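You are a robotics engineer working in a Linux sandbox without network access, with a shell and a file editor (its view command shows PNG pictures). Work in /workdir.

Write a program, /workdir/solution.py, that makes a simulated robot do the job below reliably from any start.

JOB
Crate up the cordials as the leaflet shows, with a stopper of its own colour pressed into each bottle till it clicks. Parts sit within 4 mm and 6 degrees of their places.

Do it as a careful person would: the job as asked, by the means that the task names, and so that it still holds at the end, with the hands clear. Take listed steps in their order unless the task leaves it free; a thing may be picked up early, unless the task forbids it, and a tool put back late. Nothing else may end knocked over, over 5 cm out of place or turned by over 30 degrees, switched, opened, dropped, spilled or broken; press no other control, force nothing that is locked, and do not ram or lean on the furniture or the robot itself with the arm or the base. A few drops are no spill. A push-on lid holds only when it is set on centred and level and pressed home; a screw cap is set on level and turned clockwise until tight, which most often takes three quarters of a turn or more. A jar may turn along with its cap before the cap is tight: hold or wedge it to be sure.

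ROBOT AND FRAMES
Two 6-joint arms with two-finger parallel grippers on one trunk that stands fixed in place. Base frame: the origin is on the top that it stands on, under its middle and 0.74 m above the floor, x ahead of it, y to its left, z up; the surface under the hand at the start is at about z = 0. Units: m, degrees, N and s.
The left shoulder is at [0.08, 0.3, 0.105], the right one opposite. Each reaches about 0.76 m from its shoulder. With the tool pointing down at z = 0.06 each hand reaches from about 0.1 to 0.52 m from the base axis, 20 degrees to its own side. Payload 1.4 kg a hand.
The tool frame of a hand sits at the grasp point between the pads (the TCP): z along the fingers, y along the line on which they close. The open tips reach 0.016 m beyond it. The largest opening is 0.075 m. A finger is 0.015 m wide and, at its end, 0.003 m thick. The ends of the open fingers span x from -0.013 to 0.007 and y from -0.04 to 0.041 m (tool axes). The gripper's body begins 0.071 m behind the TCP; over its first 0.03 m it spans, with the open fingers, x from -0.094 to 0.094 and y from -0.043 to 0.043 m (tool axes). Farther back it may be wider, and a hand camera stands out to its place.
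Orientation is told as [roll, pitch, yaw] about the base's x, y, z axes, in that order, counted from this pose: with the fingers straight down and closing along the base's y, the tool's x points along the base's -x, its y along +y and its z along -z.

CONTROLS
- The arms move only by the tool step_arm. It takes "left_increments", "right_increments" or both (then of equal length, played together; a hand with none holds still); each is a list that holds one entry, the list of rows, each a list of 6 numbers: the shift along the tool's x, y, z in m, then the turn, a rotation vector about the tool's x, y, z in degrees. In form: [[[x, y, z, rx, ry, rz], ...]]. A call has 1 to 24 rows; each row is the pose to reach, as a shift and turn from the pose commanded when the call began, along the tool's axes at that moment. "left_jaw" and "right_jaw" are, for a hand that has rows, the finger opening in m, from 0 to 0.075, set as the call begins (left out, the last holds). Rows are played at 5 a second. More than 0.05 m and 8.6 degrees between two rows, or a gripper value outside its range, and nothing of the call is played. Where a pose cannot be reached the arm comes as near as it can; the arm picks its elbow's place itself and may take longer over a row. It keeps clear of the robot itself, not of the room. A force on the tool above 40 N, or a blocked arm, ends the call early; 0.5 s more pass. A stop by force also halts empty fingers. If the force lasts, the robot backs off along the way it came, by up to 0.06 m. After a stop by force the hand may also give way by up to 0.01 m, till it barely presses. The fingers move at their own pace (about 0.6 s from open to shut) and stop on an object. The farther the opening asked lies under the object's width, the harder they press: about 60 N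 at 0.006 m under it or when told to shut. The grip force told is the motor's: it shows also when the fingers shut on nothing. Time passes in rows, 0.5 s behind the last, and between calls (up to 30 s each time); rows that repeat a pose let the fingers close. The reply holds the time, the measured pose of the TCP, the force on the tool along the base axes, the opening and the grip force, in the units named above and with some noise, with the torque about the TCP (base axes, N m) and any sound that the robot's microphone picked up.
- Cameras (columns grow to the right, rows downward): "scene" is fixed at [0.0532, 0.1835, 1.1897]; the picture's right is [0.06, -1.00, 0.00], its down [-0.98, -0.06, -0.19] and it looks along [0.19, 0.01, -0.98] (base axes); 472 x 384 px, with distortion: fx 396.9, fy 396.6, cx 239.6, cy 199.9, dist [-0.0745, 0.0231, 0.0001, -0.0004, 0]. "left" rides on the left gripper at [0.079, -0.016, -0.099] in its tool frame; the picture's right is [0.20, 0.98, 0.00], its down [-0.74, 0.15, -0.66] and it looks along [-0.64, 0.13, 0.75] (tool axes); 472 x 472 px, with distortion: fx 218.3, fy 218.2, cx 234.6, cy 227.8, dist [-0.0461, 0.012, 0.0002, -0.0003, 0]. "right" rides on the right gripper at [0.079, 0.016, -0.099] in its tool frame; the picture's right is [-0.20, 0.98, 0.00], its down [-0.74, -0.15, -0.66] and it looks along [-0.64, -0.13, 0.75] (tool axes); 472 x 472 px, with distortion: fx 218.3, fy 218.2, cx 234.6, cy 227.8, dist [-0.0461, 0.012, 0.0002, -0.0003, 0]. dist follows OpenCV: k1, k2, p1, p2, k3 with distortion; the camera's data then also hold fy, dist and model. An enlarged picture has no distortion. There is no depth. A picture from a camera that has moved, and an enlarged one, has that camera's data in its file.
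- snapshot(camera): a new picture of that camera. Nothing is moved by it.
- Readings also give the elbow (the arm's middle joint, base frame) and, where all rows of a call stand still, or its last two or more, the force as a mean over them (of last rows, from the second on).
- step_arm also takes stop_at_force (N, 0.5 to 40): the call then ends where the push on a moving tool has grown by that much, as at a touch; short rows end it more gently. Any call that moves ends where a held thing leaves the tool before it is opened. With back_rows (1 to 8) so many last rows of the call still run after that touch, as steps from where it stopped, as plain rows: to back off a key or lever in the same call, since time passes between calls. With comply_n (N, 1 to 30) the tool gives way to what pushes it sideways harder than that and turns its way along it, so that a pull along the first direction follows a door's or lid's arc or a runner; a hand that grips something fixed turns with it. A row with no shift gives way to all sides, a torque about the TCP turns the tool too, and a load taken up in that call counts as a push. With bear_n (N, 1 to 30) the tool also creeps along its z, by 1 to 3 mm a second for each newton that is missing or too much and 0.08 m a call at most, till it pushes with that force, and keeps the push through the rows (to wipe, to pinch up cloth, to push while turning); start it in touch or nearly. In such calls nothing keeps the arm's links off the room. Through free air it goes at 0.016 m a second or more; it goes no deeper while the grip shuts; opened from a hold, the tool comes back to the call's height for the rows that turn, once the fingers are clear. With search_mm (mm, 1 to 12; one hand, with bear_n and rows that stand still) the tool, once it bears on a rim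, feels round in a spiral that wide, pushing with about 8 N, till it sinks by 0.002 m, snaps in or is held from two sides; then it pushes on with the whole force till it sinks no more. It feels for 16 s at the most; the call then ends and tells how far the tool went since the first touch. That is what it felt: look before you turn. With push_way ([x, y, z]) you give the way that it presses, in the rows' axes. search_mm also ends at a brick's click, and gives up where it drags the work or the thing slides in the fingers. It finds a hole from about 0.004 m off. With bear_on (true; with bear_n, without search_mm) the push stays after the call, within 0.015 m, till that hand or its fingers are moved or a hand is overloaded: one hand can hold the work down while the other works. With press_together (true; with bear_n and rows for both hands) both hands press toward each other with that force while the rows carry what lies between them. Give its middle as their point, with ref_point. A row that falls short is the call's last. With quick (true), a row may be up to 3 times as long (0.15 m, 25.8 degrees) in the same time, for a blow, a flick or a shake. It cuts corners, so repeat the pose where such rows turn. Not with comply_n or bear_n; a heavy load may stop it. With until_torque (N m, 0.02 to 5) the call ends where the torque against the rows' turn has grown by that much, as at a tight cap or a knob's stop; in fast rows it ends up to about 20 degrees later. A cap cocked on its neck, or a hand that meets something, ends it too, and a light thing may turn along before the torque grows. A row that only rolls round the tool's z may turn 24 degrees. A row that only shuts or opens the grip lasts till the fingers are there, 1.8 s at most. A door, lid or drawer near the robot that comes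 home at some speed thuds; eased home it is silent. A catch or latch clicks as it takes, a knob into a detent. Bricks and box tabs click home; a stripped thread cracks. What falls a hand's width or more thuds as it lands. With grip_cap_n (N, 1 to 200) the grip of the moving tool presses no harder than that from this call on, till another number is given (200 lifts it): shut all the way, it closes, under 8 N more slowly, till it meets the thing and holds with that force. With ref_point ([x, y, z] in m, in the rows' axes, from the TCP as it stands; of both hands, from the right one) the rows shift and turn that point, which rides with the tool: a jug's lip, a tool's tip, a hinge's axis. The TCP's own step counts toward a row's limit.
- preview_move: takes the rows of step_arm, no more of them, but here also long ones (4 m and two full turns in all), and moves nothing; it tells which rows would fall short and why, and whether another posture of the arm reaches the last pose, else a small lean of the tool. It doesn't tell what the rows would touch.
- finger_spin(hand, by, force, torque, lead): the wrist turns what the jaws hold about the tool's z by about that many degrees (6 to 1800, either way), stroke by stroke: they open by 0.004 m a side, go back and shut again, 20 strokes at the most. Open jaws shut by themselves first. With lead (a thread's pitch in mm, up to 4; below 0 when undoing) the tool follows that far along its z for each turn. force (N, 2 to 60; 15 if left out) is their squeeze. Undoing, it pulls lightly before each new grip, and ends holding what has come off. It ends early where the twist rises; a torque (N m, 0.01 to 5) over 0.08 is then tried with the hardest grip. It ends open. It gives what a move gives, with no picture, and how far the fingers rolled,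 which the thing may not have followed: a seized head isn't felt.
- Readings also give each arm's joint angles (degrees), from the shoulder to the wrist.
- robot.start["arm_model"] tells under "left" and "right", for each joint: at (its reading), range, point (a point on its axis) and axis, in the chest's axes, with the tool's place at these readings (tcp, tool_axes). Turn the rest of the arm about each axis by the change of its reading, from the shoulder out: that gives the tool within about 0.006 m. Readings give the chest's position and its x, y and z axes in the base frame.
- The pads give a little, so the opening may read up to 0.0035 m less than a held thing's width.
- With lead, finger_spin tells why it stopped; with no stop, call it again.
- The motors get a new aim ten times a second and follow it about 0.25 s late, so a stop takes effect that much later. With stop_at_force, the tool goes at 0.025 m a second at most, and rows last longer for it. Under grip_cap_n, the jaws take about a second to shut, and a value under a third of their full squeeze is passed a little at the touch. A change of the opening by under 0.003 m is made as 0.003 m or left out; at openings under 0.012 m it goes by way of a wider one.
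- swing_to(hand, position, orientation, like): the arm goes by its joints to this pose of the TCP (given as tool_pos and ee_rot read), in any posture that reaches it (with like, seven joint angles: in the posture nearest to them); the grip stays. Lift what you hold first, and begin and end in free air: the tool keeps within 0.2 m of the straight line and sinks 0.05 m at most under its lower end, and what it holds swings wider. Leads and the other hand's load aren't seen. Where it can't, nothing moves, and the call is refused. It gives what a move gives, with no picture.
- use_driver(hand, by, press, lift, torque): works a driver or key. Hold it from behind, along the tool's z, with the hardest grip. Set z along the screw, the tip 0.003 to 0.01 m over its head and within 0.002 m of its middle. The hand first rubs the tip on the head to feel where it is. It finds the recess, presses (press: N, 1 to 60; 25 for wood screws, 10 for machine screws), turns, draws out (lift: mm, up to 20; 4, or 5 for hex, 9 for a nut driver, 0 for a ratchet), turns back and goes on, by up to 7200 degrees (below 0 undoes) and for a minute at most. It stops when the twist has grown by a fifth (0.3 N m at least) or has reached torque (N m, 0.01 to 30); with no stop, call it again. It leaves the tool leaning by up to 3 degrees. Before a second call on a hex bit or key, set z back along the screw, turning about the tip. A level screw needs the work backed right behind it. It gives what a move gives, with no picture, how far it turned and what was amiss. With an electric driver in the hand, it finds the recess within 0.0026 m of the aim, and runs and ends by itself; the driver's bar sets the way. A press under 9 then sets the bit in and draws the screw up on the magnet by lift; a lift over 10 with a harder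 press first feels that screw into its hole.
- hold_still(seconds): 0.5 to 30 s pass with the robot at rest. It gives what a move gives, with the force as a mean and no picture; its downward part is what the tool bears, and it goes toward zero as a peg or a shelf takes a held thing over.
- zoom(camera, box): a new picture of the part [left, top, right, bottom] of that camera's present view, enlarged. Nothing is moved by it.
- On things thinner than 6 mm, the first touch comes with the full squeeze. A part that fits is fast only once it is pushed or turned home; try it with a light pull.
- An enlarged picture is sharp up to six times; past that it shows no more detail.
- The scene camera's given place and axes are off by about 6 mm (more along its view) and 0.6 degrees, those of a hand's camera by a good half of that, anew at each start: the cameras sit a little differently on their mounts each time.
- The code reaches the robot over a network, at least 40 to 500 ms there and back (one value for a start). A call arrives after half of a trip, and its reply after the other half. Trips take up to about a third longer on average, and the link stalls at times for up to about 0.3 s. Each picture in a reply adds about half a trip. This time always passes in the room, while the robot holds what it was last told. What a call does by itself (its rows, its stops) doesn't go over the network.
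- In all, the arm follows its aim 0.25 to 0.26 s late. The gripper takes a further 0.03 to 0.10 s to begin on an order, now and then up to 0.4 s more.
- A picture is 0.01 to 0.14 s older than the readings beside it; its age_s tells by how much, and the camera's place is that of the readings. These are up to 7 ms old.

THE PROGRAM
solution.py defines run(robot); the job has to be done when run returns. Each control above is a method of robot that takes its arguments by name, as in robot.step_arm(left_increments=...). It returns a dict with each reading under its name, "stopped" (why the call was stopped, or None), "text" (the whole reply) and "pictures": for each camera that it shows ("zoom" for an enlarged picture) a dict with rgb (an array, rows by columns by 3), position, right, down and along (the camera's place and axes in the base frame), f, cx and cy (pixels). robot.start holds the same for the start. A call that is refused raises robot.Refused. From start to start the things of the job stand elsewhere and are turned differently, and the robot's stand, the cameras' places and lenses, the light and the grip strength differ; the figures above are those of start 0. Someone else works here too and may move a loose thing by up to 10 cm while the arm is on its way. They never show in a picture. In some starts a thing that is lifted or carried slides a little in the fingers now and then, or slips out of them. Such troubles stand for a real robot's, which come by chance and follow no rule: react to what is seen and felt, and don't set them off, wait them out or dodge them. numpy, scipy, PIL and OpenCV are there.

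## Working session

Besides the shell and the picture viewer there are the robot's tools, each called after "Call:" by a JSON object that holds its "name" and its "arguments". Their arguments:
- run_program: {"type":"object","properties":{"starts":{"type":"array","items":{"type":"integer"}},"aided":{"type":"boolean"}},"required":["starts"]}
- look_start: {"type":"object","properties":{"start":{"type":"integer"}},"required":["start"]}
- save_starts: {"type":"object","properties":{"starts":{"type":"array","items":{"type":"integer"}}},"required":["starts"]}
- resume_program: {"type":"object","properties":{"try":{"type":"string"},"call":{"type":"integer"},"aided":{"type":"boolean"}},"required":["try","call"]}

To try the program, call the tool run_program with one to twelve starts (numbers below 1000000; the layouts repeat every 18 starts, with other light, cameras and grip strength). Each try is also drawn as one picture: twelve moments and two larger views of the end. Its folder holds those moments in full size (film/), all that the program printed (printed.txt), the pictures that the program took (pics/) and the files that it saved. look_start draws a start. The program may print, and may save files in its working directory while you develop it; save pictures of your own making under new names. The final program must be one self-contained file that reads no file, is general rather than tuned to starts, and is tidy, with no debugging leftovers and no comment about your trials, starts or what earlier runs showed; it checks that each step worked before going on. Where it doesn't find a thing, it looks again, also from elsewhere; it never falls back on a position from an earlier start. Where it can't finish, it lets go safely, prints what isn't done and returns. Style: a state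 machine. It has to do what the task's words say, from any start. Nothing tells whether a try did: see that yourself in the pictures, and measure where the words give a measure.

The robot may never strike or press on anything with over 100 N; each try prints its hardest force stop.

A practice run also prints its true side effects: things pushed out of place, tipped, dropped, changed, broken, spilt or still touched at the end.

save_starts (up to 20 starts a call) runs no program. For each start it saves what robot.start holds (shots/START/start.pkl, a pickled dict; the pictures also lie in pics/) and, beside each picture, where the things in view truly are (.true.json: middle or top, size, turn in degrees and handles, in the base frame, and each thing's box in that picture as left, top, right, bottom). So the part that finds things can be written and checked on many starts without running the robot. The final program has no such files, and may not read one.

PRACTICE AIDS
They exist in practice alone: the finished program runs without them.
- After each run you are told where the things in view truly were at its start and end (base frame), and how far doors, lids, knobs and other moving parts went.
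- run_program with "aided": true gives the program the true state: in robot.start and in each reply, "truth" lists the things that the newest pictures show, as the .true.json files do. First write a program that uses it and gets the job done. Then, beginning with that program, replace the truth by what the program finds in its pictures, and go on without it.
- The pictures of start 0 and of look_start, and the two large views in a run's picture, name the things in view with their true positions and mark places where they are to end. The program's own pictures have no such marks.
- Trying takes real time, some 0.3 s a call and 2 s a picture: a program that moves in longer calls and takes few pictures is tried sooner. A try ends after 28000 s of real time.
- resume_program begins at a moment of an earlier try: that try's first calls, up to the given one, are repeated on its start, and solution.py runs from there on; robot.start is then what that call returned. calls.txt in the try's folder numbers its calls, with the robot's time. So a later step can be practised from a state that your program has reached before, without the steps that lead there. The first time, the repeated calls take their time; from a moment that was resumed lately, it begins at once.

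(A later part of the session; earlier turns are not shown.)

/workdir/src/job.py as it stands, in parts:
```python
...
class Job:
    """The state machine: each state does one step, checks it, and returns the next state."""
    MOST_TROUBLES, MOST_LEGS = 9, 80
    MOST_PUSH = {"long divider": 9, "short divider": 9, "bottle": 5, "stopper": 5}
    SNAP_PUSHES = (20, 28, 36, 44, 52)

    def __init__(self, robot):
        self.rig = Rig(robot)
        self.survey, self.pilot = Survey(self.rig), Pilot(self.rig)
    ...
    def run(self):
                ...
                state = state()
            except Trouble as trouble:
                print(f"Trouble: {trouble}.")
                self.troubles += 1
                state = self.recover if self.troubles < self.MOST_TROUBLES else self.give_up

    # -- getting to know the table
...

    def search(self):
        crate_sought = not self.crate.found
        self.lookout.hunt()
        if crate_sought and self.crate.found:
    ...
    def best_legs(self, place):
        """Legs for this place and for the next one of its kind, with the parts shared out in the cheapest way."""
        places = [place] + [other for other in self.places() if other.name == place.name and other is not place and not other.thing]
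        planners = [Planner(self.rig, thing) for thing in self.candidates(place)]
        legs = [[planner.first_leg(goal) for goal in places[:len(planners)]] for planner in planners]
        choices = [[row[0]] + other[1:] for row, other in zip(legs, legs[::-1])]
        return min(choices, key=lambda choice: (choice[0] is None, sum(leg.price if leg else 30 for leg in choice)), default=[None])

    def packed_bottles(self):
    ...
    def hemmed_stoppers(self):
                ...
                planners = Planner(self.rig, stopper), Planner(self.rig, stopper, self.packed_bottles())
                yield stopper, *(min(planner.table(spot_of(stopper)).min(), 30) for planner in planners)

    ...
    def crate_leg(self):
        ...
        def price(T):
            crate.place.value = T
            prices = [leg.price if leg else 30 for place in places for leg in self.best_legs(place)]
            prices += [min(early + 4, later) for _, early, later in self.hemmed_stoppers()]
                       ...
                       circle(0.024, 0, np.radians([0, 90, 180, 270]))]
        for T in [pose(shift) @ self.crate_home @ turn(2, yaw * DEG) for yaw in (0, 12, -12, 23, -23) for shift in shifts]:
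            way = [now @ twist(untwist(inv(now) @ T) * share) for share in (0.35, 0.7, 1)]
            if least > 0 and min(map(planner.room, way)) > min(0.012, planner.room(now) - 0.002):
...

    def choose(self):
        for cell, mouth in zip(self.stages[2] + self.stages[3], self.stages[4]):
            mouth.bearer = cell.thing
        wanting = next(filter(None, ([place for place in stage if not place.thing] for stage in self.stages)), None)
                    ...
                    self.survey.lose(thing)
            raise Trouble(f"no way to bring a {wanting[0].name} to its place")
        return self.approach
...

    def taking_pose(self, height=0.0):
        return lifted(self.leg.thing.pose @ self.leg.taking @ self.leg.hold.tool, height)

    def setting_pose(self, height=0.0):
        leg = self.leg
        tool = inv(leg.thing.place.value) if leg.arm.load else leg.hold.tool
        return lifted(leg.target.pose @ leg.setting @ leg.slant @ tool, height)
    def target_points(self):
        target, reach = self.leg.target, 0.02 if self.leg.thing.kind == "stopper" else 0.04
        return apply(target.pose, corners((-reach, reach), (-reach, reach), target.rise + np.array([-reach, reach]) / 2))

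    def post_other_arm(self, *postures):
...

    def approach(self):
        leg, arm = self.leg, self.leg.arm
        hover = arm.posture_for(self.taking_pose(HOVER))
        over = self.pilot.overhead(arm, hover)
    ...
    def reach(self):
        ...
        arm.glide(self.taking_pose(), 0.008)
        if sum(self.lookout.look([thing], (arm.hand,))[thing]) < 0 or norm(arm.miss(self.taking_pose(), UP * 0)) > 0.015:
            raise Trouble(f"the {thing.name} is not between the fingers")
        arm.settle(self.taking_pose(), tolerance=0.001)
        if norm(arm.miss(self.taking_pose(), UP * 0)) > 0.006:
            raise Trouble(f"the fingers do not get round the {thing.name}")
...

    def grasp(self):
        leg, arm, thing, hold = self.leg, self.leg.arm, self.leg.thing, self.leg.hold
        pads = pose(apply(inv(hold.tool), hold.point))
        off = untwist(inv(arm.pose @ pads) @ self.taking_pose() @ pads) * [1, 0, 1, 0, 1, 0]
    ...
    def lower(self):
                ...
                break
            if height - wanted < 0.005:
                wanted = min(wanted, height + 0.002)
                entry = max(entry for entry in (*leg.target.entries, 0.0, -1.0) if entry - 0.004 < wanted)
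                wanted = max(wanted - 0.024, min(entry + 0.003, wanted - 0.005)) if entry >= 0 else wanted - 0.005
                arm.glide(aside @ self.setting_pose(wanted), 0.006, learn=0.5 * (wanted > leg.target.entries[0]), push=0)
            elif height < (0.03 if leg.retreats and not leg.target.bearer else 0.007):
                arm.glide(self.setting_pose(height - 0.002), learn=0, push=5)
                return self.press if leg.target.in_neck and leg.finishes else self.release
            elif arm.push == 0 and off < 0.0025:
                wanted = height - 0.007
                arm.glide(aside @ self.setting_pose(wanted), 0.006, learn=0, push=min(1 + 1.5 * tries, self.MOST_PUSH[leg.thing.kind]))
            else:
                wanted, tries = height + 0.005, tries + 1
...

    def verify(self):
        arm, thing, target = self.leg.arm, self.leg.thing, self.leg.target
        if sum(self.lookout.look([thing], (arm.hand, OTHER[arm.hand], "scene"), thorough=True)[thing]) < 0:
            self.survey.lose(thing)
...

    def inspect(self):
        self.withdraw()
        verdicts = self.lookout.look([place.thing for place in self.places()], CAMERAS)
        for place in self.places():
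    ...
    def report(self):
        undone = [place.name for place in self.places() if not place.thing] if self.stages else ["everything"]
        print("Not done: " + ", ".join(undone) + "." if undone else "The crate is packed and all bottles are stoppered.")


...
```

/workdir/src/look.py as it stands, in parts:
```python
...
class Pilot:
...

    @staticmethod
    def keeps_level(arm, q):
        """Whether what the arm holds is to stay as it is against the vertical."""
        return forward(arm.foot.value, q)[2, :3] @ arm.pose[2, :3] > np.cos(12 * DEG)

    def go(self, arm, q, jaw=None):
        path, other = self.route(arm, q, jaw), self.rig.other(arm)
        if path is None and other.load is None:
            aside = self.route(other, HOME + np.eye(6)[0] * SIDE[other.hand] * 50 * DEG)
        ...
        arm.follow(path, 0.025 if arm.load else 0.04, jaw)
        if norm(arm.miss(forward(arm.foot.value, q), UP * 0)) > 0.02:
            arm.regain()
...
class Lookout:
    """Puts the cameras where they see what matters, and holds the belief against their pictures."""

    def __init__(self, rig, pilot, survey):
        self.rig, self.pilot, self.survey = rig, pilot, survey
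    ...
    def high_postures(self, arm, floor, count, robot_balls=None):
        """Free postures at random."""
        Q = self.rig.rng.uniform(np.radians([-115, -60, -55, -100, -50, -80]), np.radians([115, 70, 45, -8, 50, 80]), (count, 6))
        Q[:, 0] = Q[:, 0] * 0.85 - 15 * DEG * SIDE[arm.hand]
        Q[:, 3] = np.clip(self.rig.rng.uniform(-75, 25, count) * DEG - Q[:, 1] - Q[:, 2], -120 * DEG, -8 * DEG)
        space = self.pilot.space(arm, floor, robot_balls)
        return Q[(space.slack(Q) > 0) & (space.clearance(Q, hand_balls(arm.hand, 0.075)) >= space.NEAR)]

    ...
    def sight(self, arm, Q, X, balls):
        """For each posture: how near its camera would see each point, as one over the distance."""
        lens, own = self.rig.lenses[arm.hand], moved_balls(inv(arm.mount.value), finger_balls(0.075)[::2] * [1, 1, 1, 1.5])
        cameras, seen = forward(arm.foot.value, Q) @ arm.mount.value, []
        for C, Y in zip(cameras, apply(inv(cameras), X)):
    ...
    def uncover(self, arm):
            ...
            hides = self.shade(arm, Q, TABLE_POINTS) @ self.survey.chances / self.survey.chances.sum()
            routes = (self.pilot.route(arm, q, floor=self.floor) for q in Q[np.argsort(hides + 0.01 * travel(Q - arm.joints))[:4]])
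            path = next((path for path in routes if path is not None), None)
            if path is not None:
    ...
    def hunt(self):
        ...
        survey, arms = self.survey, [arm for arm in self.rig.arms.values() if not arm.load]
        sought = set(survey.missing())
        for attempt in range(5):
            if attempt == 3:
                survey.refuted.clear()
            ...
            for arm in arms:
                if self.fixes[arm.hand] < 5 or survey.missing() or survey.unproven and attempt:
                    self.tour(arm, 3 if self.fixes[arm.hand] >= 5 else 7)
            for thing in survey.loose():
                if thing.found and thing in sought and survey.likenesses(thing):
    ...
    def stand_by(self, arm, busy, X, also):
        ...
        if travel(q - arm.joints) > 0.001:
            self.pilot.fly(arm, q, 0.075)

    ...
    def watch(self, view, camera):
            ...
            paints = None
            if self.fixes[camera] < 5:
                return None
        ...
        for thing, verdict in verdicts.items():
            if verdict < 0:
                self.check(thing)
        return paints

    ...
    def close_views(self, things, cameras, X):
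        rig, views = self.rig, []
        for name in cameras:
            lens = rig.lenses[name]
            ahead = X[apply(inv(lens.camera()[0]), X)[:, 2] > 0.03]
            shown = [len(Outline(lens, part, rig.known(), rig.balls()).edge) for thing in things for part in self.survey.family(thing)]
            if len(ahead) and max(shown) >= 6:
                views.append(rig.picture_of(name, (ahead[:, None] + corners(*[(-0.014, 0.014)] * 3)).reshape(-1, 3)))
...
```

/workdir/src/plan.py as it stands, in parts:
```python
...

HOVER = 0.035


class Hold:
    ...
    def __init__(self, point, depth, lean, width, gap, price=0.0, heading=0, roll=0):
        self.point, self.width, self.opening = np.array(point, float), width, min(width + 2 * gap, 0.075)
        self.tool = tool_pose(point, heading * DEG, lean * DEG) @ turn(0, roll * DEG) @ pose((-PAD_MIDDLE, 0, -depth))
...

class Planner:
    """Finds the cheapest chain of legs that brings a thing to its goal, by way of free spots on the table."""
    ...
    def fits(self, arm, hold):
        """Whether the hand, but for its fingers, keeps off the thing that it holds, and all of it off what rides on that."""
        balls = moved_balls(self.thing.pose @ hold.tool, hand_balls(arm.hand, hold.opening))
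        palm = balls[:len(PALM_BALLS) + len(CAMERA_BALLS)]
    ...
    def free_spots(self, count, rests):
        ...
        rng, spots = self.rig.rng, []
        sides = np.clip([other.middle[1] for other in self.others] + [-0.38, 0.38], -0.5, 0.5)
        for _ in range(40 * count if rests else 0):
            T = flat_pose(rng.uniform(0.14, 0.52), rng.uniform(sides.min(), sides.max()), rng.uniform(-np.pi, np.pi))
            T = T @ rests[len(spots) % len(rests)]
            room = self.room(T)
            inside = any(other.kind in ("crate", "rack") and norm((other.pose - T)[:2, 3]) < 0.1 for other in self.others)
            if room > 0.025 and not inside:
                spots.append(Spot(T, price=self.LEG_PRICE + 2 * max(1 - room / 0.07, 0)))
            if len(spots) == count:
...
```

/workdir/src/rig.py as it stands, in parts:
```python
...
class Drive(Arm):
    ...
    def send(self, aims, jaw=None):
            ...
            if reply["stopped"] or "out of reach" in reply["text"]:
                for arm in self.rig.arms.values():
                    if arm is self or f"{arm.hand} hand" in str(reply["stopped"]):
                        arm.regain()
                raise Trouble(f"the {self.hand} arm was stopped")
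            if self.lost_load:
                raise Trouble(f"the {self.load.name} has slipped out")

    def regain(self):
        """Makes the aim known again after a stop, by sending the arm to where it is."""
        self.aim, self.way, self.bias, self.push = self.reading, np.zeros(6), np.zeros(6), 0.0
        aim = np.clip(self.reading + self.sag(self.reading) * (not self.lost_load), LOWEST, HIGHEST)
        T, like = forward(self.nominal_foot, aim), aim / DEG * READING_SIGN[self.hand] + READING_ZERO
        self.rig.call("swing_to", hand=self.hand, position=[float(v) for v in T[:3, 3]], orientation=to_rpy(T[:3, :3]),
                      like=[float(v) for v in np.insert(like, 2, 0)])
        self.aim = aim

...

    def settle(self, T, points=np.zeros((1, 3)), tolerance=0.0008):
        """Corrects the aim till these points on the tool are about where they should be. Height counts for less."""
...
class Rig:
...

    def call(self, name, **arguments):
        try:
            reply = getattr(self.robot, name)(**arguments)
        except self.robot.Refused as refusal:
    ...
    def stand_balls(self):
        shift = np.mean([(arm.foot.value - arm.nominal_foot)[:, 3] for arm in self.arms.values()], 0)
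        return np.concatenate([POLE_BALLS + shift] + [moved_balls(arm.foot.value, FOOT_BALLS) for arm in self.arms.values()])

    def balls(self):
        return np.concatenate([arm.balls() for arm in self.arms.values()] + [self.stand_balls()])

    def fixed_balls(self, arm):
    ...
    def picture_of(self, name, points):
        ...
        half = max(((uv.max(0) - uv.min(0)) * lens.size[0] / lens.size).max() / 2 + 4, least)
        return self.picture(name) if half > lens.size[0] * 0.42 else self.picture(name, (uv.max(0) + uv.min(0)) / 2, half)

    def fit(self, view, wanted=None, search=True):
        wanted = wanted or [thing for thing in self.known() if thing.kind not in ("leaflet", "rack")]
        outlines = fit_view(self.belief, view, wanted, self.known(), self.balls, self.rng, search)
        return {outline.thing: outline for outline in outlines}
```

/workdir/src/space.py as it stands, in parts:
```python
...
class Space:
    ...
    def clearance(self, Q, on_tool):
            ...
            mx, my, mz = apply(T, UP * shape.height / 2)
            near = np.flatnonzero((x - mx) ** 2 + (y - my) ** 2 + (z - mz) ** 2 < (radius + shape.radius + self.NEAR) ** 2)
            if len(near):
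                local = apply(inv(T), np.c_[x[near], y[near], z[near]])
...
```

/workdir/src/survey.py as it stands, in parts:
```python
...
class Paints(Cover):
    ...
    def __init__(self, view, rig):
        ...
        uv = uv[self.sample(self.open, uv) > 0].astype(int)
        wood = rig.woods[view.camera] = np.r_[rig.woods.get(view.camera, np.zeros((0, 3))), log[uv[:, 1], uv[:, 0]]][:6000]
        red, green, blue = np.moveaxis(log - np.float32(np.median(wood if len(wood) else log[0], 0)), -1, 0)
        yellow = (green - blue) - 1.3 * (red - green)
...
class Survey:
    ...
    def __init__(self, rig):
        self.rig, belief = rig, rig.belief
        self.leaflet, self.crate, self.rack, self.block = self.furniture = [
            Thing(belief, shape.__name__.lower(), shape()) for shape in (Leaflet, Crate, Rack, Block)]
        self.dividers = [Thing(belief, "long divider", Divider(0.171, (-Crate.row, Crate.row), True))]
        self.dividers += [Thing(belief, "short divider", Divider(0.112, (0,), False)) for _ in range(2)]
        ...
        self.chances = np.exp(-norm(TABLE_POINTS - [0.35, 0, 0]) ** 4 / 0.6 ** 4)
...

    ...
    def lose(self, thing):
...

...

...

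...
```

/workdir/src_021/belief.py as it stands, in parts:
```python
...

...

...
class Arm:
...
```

View /workdir/tmp/a.png

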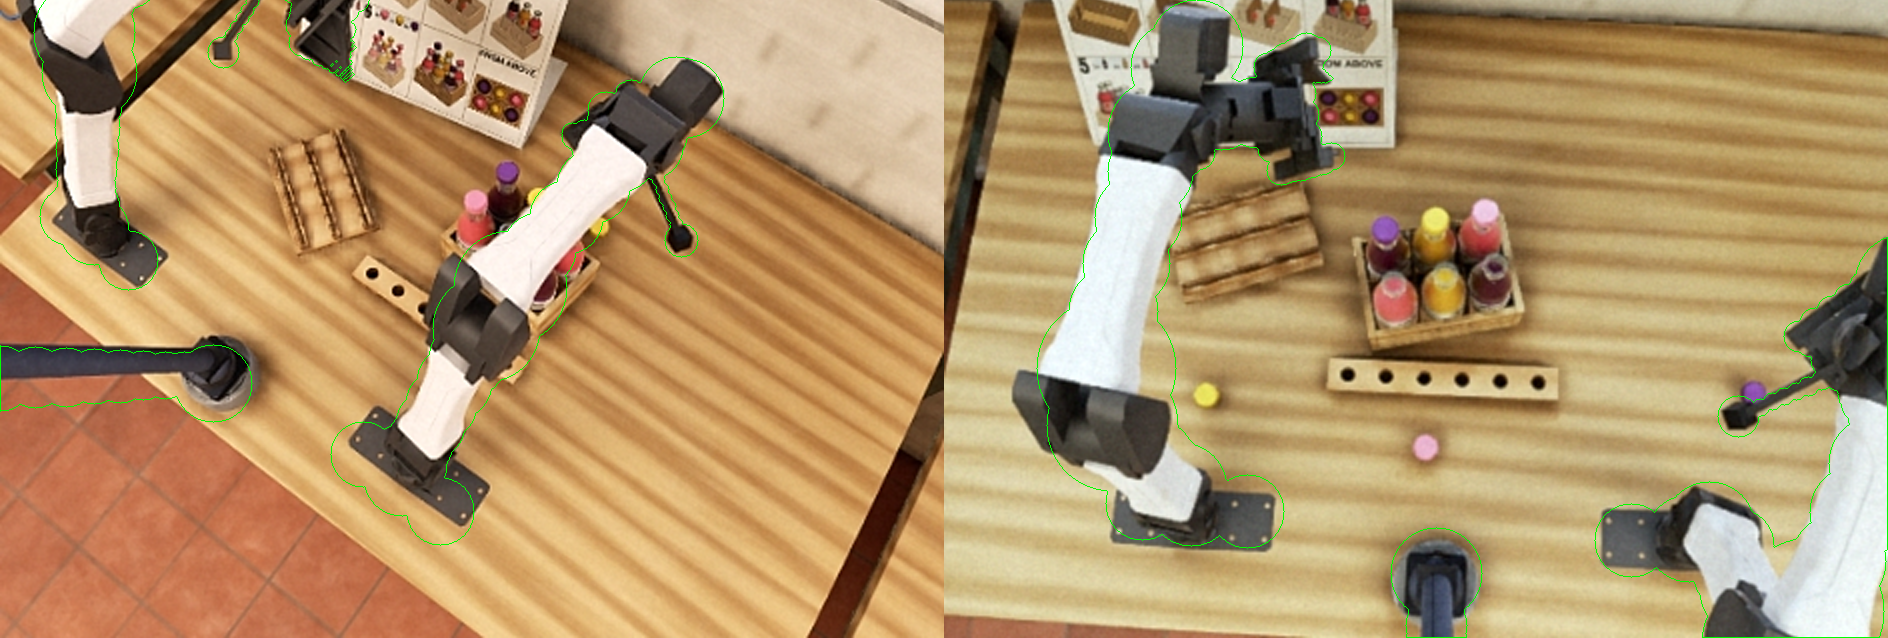

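```bash
cd /workdir; cat > tmp/ed35.py <<'EOF'
from ed1 import sub
# ---- behaviour
f='src/rig.py'
sub(f,'''        return np.concatenate([POLE_BALLS + shift] + [moved_balls(arm.foot.value, FOOT_BALLS) for arm in self.arms.values()])

    def balls(self):
        return np.concatenate([arm.balls() for arm in self.arms.values()] + [self.stand_balls()])
''','''        feet = [moved_balls(arm.foot.value, FOOT_BALLS) for arm in self.arms.values()]
        return np.concatenate([POLE_BALLS + shift] + feet)

    def balls(self):
        """The whole robot as it may hide things, with room for the corners of the links."""
        arms = np.array([arm.balls() for arm in self.arms.values()])
        arms[:, FIXED_COUNT + 1:LINK_COUNT, 3] += 0.015
        return np.r_[arms.reshape(-1, 4), self.stand_balls()]
''')
sub(f,'''        return self.picture(name) if half > lens.size[0] * 0.42 else self.picture(name, (uv.max(0) + uv.min(0)) / 2, half)
''','''        if half > lens.size[0] * 0.42:
            return self.picture(name)
        return self.picture(name, (uv.max(0) + uv.min(0)) / 2, half)
''')
sub(f,'''    def fit(self, view, wanted=None, search=True):
''','''    def fit(self, view, wanted=None, search=True):
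        """Fits the belief to a view. Returns the outline of each thing that it shows."""
''')
sub(f,'''    def call(self, name, **arguments):
''','''    def call(self, name, **arguments):
        """Calls a control of the robot, and takes in its readings and what it has heard."""
''')
f='src/survey.py'
sub(f,'self.unproven, self.refuted = set(), []','self.unproven, self.refuted, self.losses = set(), [], []')
sub(f,'''        self.unproven.discard(thing)
        thing.put(thing.pose, 0)
        thing.found = False
''','''        self.losses.append((thing.name, thing.middle))
        self.unproven.discard(thing)
        thing.put(thing.pose, 0)
        thing.found = False

    def often_lost(self, thing):
        """Whether a thing was more than once lost from where it is, only to be found there again."""
        return sum(name == thing.name and norm(place - thing.middle) < 0.025 for name, place in self.losses) > 1
''')
sub(f,'''        self.leaflet, self.crate, self.rack, self.block = self.furniture = [
            Thing(belief, shape.__name__.lower(), shape()) for shape in (Leaflet, Crate, Rack, Block)]
''','''        self.furniture = [Thing(belief, shape.__name__.lower(), shape()) for shape in (Leaflet, Crate, Rack, Block)]
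        self.leaflet, self.crate, self.rack = self.furniture[:3]
''')
sub(f,'''        wood = rig.woods[view.camera] = np.r_[rig.woods.get(view.camera, np.zeros((0, 3))), log[uv[:, 1], uv[:, 0]]][:6000]
''','''        wood = np.r_[rig.woods.get(view.camera, np.zeros((0, 3))), log[uv[:, 1], uv[:, 0]]][:6000]
        rig.woods[view.camera] = wood
''')
sub(f,'''        head = UP * 0.022
        poses = [turn(2, yaw) @ rest for rest in shape.rests for yaw in np.arange(12 if abs(rest[2, 2]) < 0.9 else 1) * np.pi / 6]
''','''        head, yaws = UP * 0.022, np.arange(12) * np.pi / 6
        poses = [turn(2, yaw) @ rest for rest in shape.rests for yaw in (yaws if abs(rest[2, 2]) < 0.9 else [0])]
''')
sub(f,'''                best[flavour] = max(self.guesses(wanted[flavour], paints), key=lambda guess: guess[0], default=(0, None))
''','''                guesses = self.guesses(wanted[flavour], paints)
                best[flavour] = max(guesses, key=lambda guess: guess[0], default=(0, None))
''')
sub(f,'''    @staticmethod
    def suppose(thing, T, scale):
''','''    @staticmethod
    def suppose(thing, T, scale):
        """Takes a thing to be at a pose, with so much of the usual doubt."""
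''')
sub(f,'''    def family(self, thing):
''','''    def family(self, thing):
        """A thing and all that rides on it."""
''')
f='src/look.py'
sub(f,'''            if verdict < 0:
                self.check(thing)
        return paints''','''            if verdict < 0 and not survey.often_lost(thing):
                self.check(thing)
        return paints''')
sub(f,'''        Q = self.rig.rng.uniform(np.radians([-115, -60, -55, -100, -50, -80]), np.radians([115, 70, 45, -8, 50, 80]), (count, 6))
''','''        Q = self.rig.rng.uniform([-115, -60, -55, -100, -50, -80], [115, 70, 45, -8, 50, 80], (count, 6)) * DEG
''')
sub(f,'''        lens, own = self.rig.lenses[arm.hand], moved_balls(inv(arm.mount.value), finger_balls(0.075)[::2] * [1, 1, 1, 1.5])
''','''        lens = self.rig.lenses[arm.hand]
        own = moved_balls(inv(arm.mount.value), finger_balls(OPEN)[::2] * [1, 1, 1, 1.5])
''')
sub(f,'''            routes = (self.pilot.route(arm, q, floor=self.floor) for q in Q[np.argsort(hides + 0.01 * travel(Q - arm.joints))[:4]])
''','''            best = Q[np.argsort(hides + 0.01 * travel(Q - arm.joints))[:4]]
            routes = (self.pilot.route(arm, q, floor=self.floor) for q in best)
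''')
sub(f,'''            sought = set(survey.missing())
            if not sought and min(self.fixes.values()) >= 5 and (attempt or not survey.unproven.intersection(survey.loose())):
''','''            sought, doubted = set(survey.missing()), survey.unproven.intersection(survey.loose())
            if not sought and min(self.fixes.values()) >= self.ENOUGH_FIXES and (attempt or not doubted):
''')
sub(f,'''                if self.fixes[arm.hand] < 5 or survey.missing() or survey.unproven and attempt:
                    self.tour(arm, 3 if self.fixes[arm.hand] >= 5 else 7)
''','''                calibrated = self.fixes[arm.hand] >= self.ENOUGH_FIXES
                if not calibrated or survey.missing() or survey.unproven and attempt:
                    self.tour(arm, 3 if calibrated else 7)
''')
sub(f,'if self.fixes[camera] < 5:','if self.fixes[camera] < self.ENOUGH_FIXES:')
sub(f,'''holds the belief against their pictures."""
''','''holds the belief against their pictures."""
    ENOUGH_FIXES = 5  # a fix is a picture from a hand that fits the known things, and so tells the errors of its arm
''')
sub(f,'''        rig, views = self.rig, []
        for name in cameras:''','''        """Enlarged views of the points X, from those cameras that would show any of the things."""
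        rig, views = self.rig, []
        parts = [part for thing in things for part in self.survey.family(thing)]
        for name in cameras:''')
sub(f,'''            shown = [len(Outline(lens, part, rig.known(), rig.balls()).edge) for thing in things for part in self.survey.family(thing)]
            if len(ahead) and max(shown) >= 6:''','''            shown = [len(Outline(lens, part, rig.known(), rig.balls()).edge) for part in parts]
            if len(ahead) and max(shown, default=0) >= 6:''')
sub(f,'hand_balls(arm.hand, 0.075)','hand_balls(arm.hand, OPEN)',2)
sub(f,'self.pilot.fly(arm, q, 0.075)','self.pilot.fly(arm, q, OPEN)')
sub(f,'''    def go(self, arm, q, jaw=None):
''','''    def go(self, arm, q, jaw=None):
        """Takes an arm to a posture. The other one steps aside where it bars the way."""
''')
f='src/plan.py'
sub(f,'''        """Whether the hand, but for its fingers, keeps off the thing that it holds, and all of it off what rides on that."""
''','''        """Whether the palm keeps off the held thing, and the whole hand off what rides on that."""
''')
sub(f,'''        sides = np.clip([other.middle[1] for other in self.others] + [-0.38, 0.38], -0.5, 0.5)
''','''        sides = np.clip([other.middle[1] for other in self.others] + [-0.38, 0.38], -0.5, 0.5)
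        holders = [other for other in self.others if other.kind in ("crate", "rack")]
''')
sub(f,'''            inside = any(other.kind in ("crate", "rack") and norm((other.pose - T)[:2, 3]) < 0.1 for other in self.others)
            if room > 0.025 and not inside:
''','''            if room > 0.025 and all(norm((holder.pose - T)[:2, 3]) >= 0.1 for holder in holders):
''')
sub(f,'min(width + 2 * gap, 0.075)','min(width + 2 * gap, OPEN)')
sub(f,'''HOVER = 0.035
''','''HOVER = 0.035
NO_WAY = 30  # the price that stands for a move that can't be made
''')
f='src/space.py'
sub(f,'''            near = np.flatnonzero((x - mx) ** 2 + (y - my) ** 2 + (z - mz) ** 2 < (radius + shape.radius + self.NEAR) ** 2)
''','''            squares = (x - mx) ** 2 + (y - my) ** 2 + (z - mz) ** 2
            near = np.flatnonzero(squares < (radius + shape.radius + self.NEAR) ** 2)
''')
f='src/shapes.py'
sub(f,'''        self.balls = np.array([(x, y, z, 0.005) for x in steps(0.005 - L, L - 0.005, 0.02) for y in steps(0.005 - W, W - 0.005, 0.02)
                               for z in (0.005, 0.036, 0.069) if abs(x) > l or abs(y) > w])
''','''        grid = corners(steps(0.005 - L, L - 0.005, 0.02), steps(0.005 - W, W - 0.005, 0.02), (0.005, 0.036, 0.069))
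        self.balls = np.array([(x, y, z, 0.005) for x, y, z in grid if abs(x) > l or abs(y) > w])
''')
sub(f,'''        self.balls = np.r_[[(0, 0, 0.009, 0.009)], np.c_[circle(0.008, 0.022, np.arange(6) * np.pi / 3), np.full(6, 0.007)]]
''','''        head = circle(0.008, 0.022, np.arange(6) * np.pi / 3)
        self.balls = np.r_[[(0, 0, 0.009, 0.009)], np.c_[head, np.full(6, 0.007)]]
''')
sub(f,'''    pitch, row, mass = 0.059, 0.0295, 0.0
''','''    pitch, row = 0.059, 0.0295
    mass = 0.0  # it is only ever drawn over the table, which bears it
''')
sub(f,'''class Rack(Shape):
''','''class Rack(Shape):
    """The stand that the dividers come in."""
''')
sub(f,'''class Block(Shape):
''','''class Block(Shape):
    """The bar with holes that lies on the table. It is only kept clear of."""
''')
sub(f,'''    """Solids for occlusion and collision, and the edges seen from an eye. The origin is under the middle."""
''','''    """Solids for occlusion and collision, and the edges seen from an eye. The origin is under the middle.

    What can be held also has a mass and balls that fill it. Rests are the poses that it can lie in on the table.
    """
''')
f='src/kin.py'
sub(f,'''PAD_MIDDLE, FINGER_END, FINGER_SIDES = -0.003, 0.016, np.array([-0.013, 0.007])
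''','''PAD_MIDDLE, FINGER_END, OPEN = -0.003, 0.016, 0.075
''')
sub(f,'''CAMERA_BALLS = np.array(ball_chain((-0.005, 0, -0.124), (0.065, -0.014, -0.114), 0.009, 1.6) + [(0.087, -0.018, -0.108, 0.02)])
FINGER_BALLS = np.array([ball for z, r, x0, x1 in (
    (0.013, 0.003, -0.012, 0.006), (0.007, 0.0035, -0.016, 0.006), (0, 0.0045, -0.022, 0.007),
    (-0.008, 0.0055, -0.029, 0.008), (-0.018, 0.007, -0.039, 0.009), (-0.03, 0.0095, -0.058, 0.011),
    (-0.047, 0.014, -0.096, 0.013), (-0.058, 0.016, -0.096, 0.014)) for ball in ball_chain((x0 + r, r, z), (x1 - r, r, z), r, 1.4)])
POLE_BALLS = np.array([(0, 0, 0.02, 0.055), (-0.11, 0, 0.66, 0.07)] + ball_chain((0, 0, 0.07), (-0.17, 0, 0.58), 0.03, 1.5))
''','''CAMERA_BALLS = np.array(
    ball_chain((-0.005, 0, -0.124), (0.065, -0.014, -0.114), 0.009, 1.6) + [(0.087, -0.018, -0.108, 0.02)])
FINGER_ROWS = ((0.013, 0.003, -0.012, 0.006), (0.007, 0.0035, -0.016, 0.006), (0, 0.0045, -0.022, 0.007),
               (-0.008, 0.0055, -0.029, 0.008), (-0.018, 0.007, -0.039, 0.009), (-0.03, 0.0095, -0.058, 0.011),
               (-0.047, 0.014, -0.096, 0.013), (-0.058, 0.016, -0.096, 0.014))
FINGER_BALLS = np.concatenate([ball_chain((x0 + r, r, z), (x1 - r, r, z), r, 1.4) for z, r, x0, x1 in FINGER_ROWS])
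POLE_BALLS = np.array(
    [(0, 0, 0.02, 0.055), (-0.11, 0, 0.66, 0.07)] + ball_chain((0, 0, 0.07), (-0.17, 0, 0.58), 0.03, 1.5))
''')
f='src/belief.py'
sub(f,'''        return joint_torques(frames, middle, -9.81 * self.load.shape.mass * UP) + joint_torques(frames, pads, self.push * UP)
''','''        weight = joint_torques(frames, middle, -9.81 * self.load.shape.mass * UP)
        return weight + joint_torques(frames, pads, self.push * UP)
''')
sub(f,'''class Belief:
''','''class Belief:
    """The joint covariance of all estimates."""
''')
sub(f,'''    """Where an arm truly is, given what its motors read."""
''','''    """Where an arm truly is, given what its motors read.

    The errors are the place of its foot, the zeros of its joints, their flex under load and their play, a small
    wobble that changes with the posture, and the mount of its camera.
    """
''')
f='src/geom.py'
sub(f,'''from copy import copy
''','''"""Packs the cordial gift crate: long divider, short dividers, back row, front row, stoppers.

Things are found by their colours and edges. Their outlines are then fitted to every picture, which also tells the
errors of the arms and cameras. A planner chooses arm, hold and route for each part, and the state machine (Job, at
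the end of the file) carries the moves out, checks them, and mends what has gone wrong. Units: m, rad and N.
"""
from copy import copy
''')
f='src/job.py'
sub(f,'''            except Trouble as trouble:
                print(f"Trouble: {trouble}.")
                self.troubles += 1
                state = self.recover if self.troubles < self.MOST_TROUBLES else self.give_up
''','''            except (Trouble, ValueError, IndexError) as trouble:
                print(f"Trouble: {trouble}.")
                self.troubles += 1
                if self.troubles < self.MOST_TROUBLES:
                    state = self.recover
                else:
                    state = self.give_up if self.troubles < self.MOST_TROUBLES + 3 else self.report
''')
sub(f,'''    """The state machine: each state does one step, checks it, and returns the next state."""
''','''    """The state machine: each state does one step, checks it, and returns the next state.

    prepare > search > choose > approach > reach > grasp > lift > carry > align > lower > (press) > release > verify,
    and on with choose till inspect > report. The crate goes grasp > draw > release. A trouble leads to recover, and
    too many in a row lead to give_up.
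    """
''')
sub(f,'''        try:
            for arm in self.rig.arms.values():
                wanted = arm.pose
                while arm.load and not arm.lost_load and (arm.pose - wanted)[2, 3] < 0.007:
                    wanted = lifted(wanted, -0.005)
                    arm.glide(wanted, learn=0, push=0)
                if arm.load:
                    self.survey.lose(arm.load)
                    arm.let_go(self.leg.hold.opening)
                    self.pilot.rise(arm)
            self.withdraw()
        except Trouble as trouble:
            print(f"Trouble: {trouble}.")
        return self.report
''','''        for arm in self.rig.arms.values():
            wanted = arm.pose
            while arm.load and not arm.lost_load and (arm.pose - wanted)[2, 3] < 0.007:
                wanted = lifted(wanted, -0.005)
                arm.glide(wanted, learn=0, push=0)
            if arm.load:
                self.survey.lose(arm.load)
                arm.let_go(self.leg.hold.opening)
                self.pilot.rise(arm)
        self.withdraw()
        return self.report
''')
sub(f,'''        print("Not done: " + ", ".join(undone) + "." if undone else "The crate is packed and all bottles are stoppered.")
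''','''        print(f"Not done: {', '.join(undone)}." if undone else "The crate is packed and all bottles are stoppered.")
''')
sub(f,'''        places = [place] + [other for other in self.places() if other.name == place.name and other is not place and not other.thing]
''','''        alike = [other for other in self.places() if other.name == place.name and not other.thing]
        places = sorted(alike, key=lambda other: other is not place)
''')
sub(f,'''        return min(choices, key=lambda choice: (choice[0] is None, sum(leg.price if leg else 30 for leg in choice)), default=[None])
''','''        return min(choices, key=lambda choice: (choice[0] is None, sum(map(price_of, choice))), default=[None])
''')
sub(f,'prices = [leg.price if leg else 30 for place in places for leg in self.best_legs(place)]','prices = [price_of(leg) for place in places for leg in self.best_legs(place)]')
sub(f,'.min(), 30) for planner','.min(), NO_WAY) for planner')
sub('src/plan.py','''class Planner:''','''def price_of(leg):
    return leg.price if leg else NO_WAY


class Planner:''')
sub(f,'''        for T in [pose(shift) @ self.crate_home @ turn(2, yaw * DEG) for yaw in (0, 12, -12, 23, -23) for shift in shifts]:
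''','''        turns = turn(2, np.radians([0, 12, -12, 23, -23]))
        for T in [pose(shift) @ self.crate_home @ turned for turned in turns for shift in shifts]:
''')
sub(f,'''        target, reach = self.leg.target, 0.02 if self.leg.thing.kind == "stopper" else 0.04
        return apply(target.pose, corners((-reach, reach), (-reach, reach), target.rise + np.array([-reach, reach]) / 2))
''','''        """The corners of a box about the place where the held thing enters its target."""
        target, span = self.leg.target, np.array([-1, 1]) * (0.02 if self.leg.thing.kind == "stopper" else 0.04)
        return apply(target.pose, corners(span, span, target.rise + span / 2))
''')
sub(f,'''        if sum(self.lookout.look([thing], (arm.hand,))[thing]) < 0 or norm(arm.miss(self.taking_pose(), UP * 0)) > 0.015:
''','''        if sum(self.lookout.look([thing], (arm.hand,))[thing]) < 0 or arm.distance_to(self.taking_pose()) > 0.015:
''')
sub(f,'if norm(arm.miss(self.taking_pose(), UP * 0)) > 0.006:','if arm.distance_to(self.taking_pose()) > 0.006:')
sub('src/look.py','if norm(arm.miss(forward(arm.foot.value, q), UP * 0)) > 0.02:','if arm.distance_to(forward(arm.foot.value, q)) > 0.02:')
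sub('src/rig.py','''    def settle(self, T''','''    def distance_to(self, T):
        return norm((self.pose - T)[:3, 3])

    def settle(self, T''')
sub(f,'''                arm.glide(aside @ self.setting_pose(wanted), 0.006, learn=0.5 * (wanted > leg.target.entries[0]), push=0)
''','''                in_the_open = wanted > leg.target.entries[0]
                arm.glide(aside @ self.setting_pose(wanted), 0.006, learn=0.5 * in_the_open, push=0)
''')
sub(f,'''                wanted = height - 0.007
                arm.glide(aside @ self.setting_pose(wanted), 0.006, learn=0, push=min(1 + 1.5 * tries, self.MOST_PUSH[leg.thing.kind]))
''','''                wanted, push = height - 0.007, min(1 + 1.5 * tries, self.MOST_PUSH[leg.thing.kind])
                arm.glide(aside @ self.setting_pose(wanted), 0.006, learn=0, push=push)
''')
sub(f,'''            if height - wanted < 0.005:
''','''            if height - wanted < 0.005:  # it follows: go on, in short steps past each entry
''')
sub(f,'''else 0.007):
''','''else 0.007):  # it has landed
''')
sub(f,'''            elif arm.push == 0 and off < 0.0025:
''','''            elif arm.push == 0 and off < 0.0025:  # it is held up though in line
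''')
sub(f,'no way to bring a {wanting[0].name} to its place','no way is found to bring the {wanting[0].name} to its place')
sub(f,'''    def search(self):
''','''    def search(self):
        """Looks for all that is missing. A missing stopper does not hold up the steps before its own."""
''')
sub(f,'''    def choose(self):
''','''    def choose(self):
        """Plans the next leg of the first stage that is not complete."""
''')
sub(f,'''    def approach(self):
''','''    def approach(self):
        """Brings the hand over the thing, and looks on the way whether anything has been moved."""
''')
sub(f,'''    def grasp(self):
''','''    def grasp(self):
        """Shuts the fingers, and checks the grip by their opening."""
''')
sub(f,'''    def verify(self):
''','''    def verify(self):
        """Checks that the thing sits in its place; for a stopper, that it has clicked."""
''')
sub(f,'''    def inspect(self):
''','''    def inspect(self):
        """Takes the hands away and looks the crate over."""
''')
sub(f,'''    def taking_pose(self, height=0.0):
''','''    def taking_pose(self, height=0.0):
        """The tool's pose with the fingers round the thing, or so high above that."""
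''')
sub(f,'''    def setting_pose(self, height=0.0):
''','''    def setting_pose(self, height=0.0):
        """The tool's pose with the thing at its target, or so high above that."""
''')
EOF
./py tmp/ed35.py && ./py build.py && ./py tmp/unused.py; awk 'length>120 {print FILENAME":"FNR":"$0}' solution.py; ./py tmp/t30.py
```

```text
2646 lines
never read: {}
marks 336 {'step'}
edges 340 {'eye'}
edges 446 {'eye'}
[(419, 'zoom'), (420, 'step_arm'), (421, 'zoom'), (422, 'step_arm')]
[-0.01  -0.003 -0.009]
[1] [-7.506 11.48  -0.983] 3.565247455561162 2 1.032258739
slid [18.587 -0.36   2.936]
[(283, 'zoom'), (284, 'step_arm'), (285, 'zoom'), (286, 'snapshot')]
[-0.002  0.01  -0.009]
[1] [-2.482 -4.778  0.224] 2.1959600845278926 2 0.971202379
slid [13.468 -0.121 13.302]
```

```bash
cd /workdir && ls && ls runs | tail -5 && wc -l src/*.py solution.py && cat build.py
```

```text
build.py
dev.py
lg
log.txt
mont.py
pics
py
runs
shots
solution.py
src
src_019
src_021
start0
tmp
021_start66
021_start67
021_start68
021_start69
021_start71
   204 src/belief.py
   140 src/geom.py
   459 src/job.py
   114 src/kin.py
    33 src/kin0.py
    17 src/lab.py
   315 src/look.py
   197 src/plan.py
   226 src/rig.py
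   289 src/shapes.py
   142 src/space.py
   348 src/survey.py
   212 src/vision.py
  2646 solution.py
  5342 total
import sys,re
mods=sys.argv[1].split(',') if len(sys.argv)>1 and sys.argv[1] else None
order='geom kin shapes belief vision space rig survey look plan job'.split()
files=[f'src/{m}.py' for m in (mods or order)]+sys.argv[2:]
out=''
for f in files:
    s=open(f).read()
    s=re.sub(r'^from (%s) import \*\n+'%'|'.join(order),'',s,flags=re.M)
    out+=('\n\n' if out else '')+s.strip('\n')+'\n'
open('solution.py','w').write(out); print(len(out.splitlines()),'lines')
```

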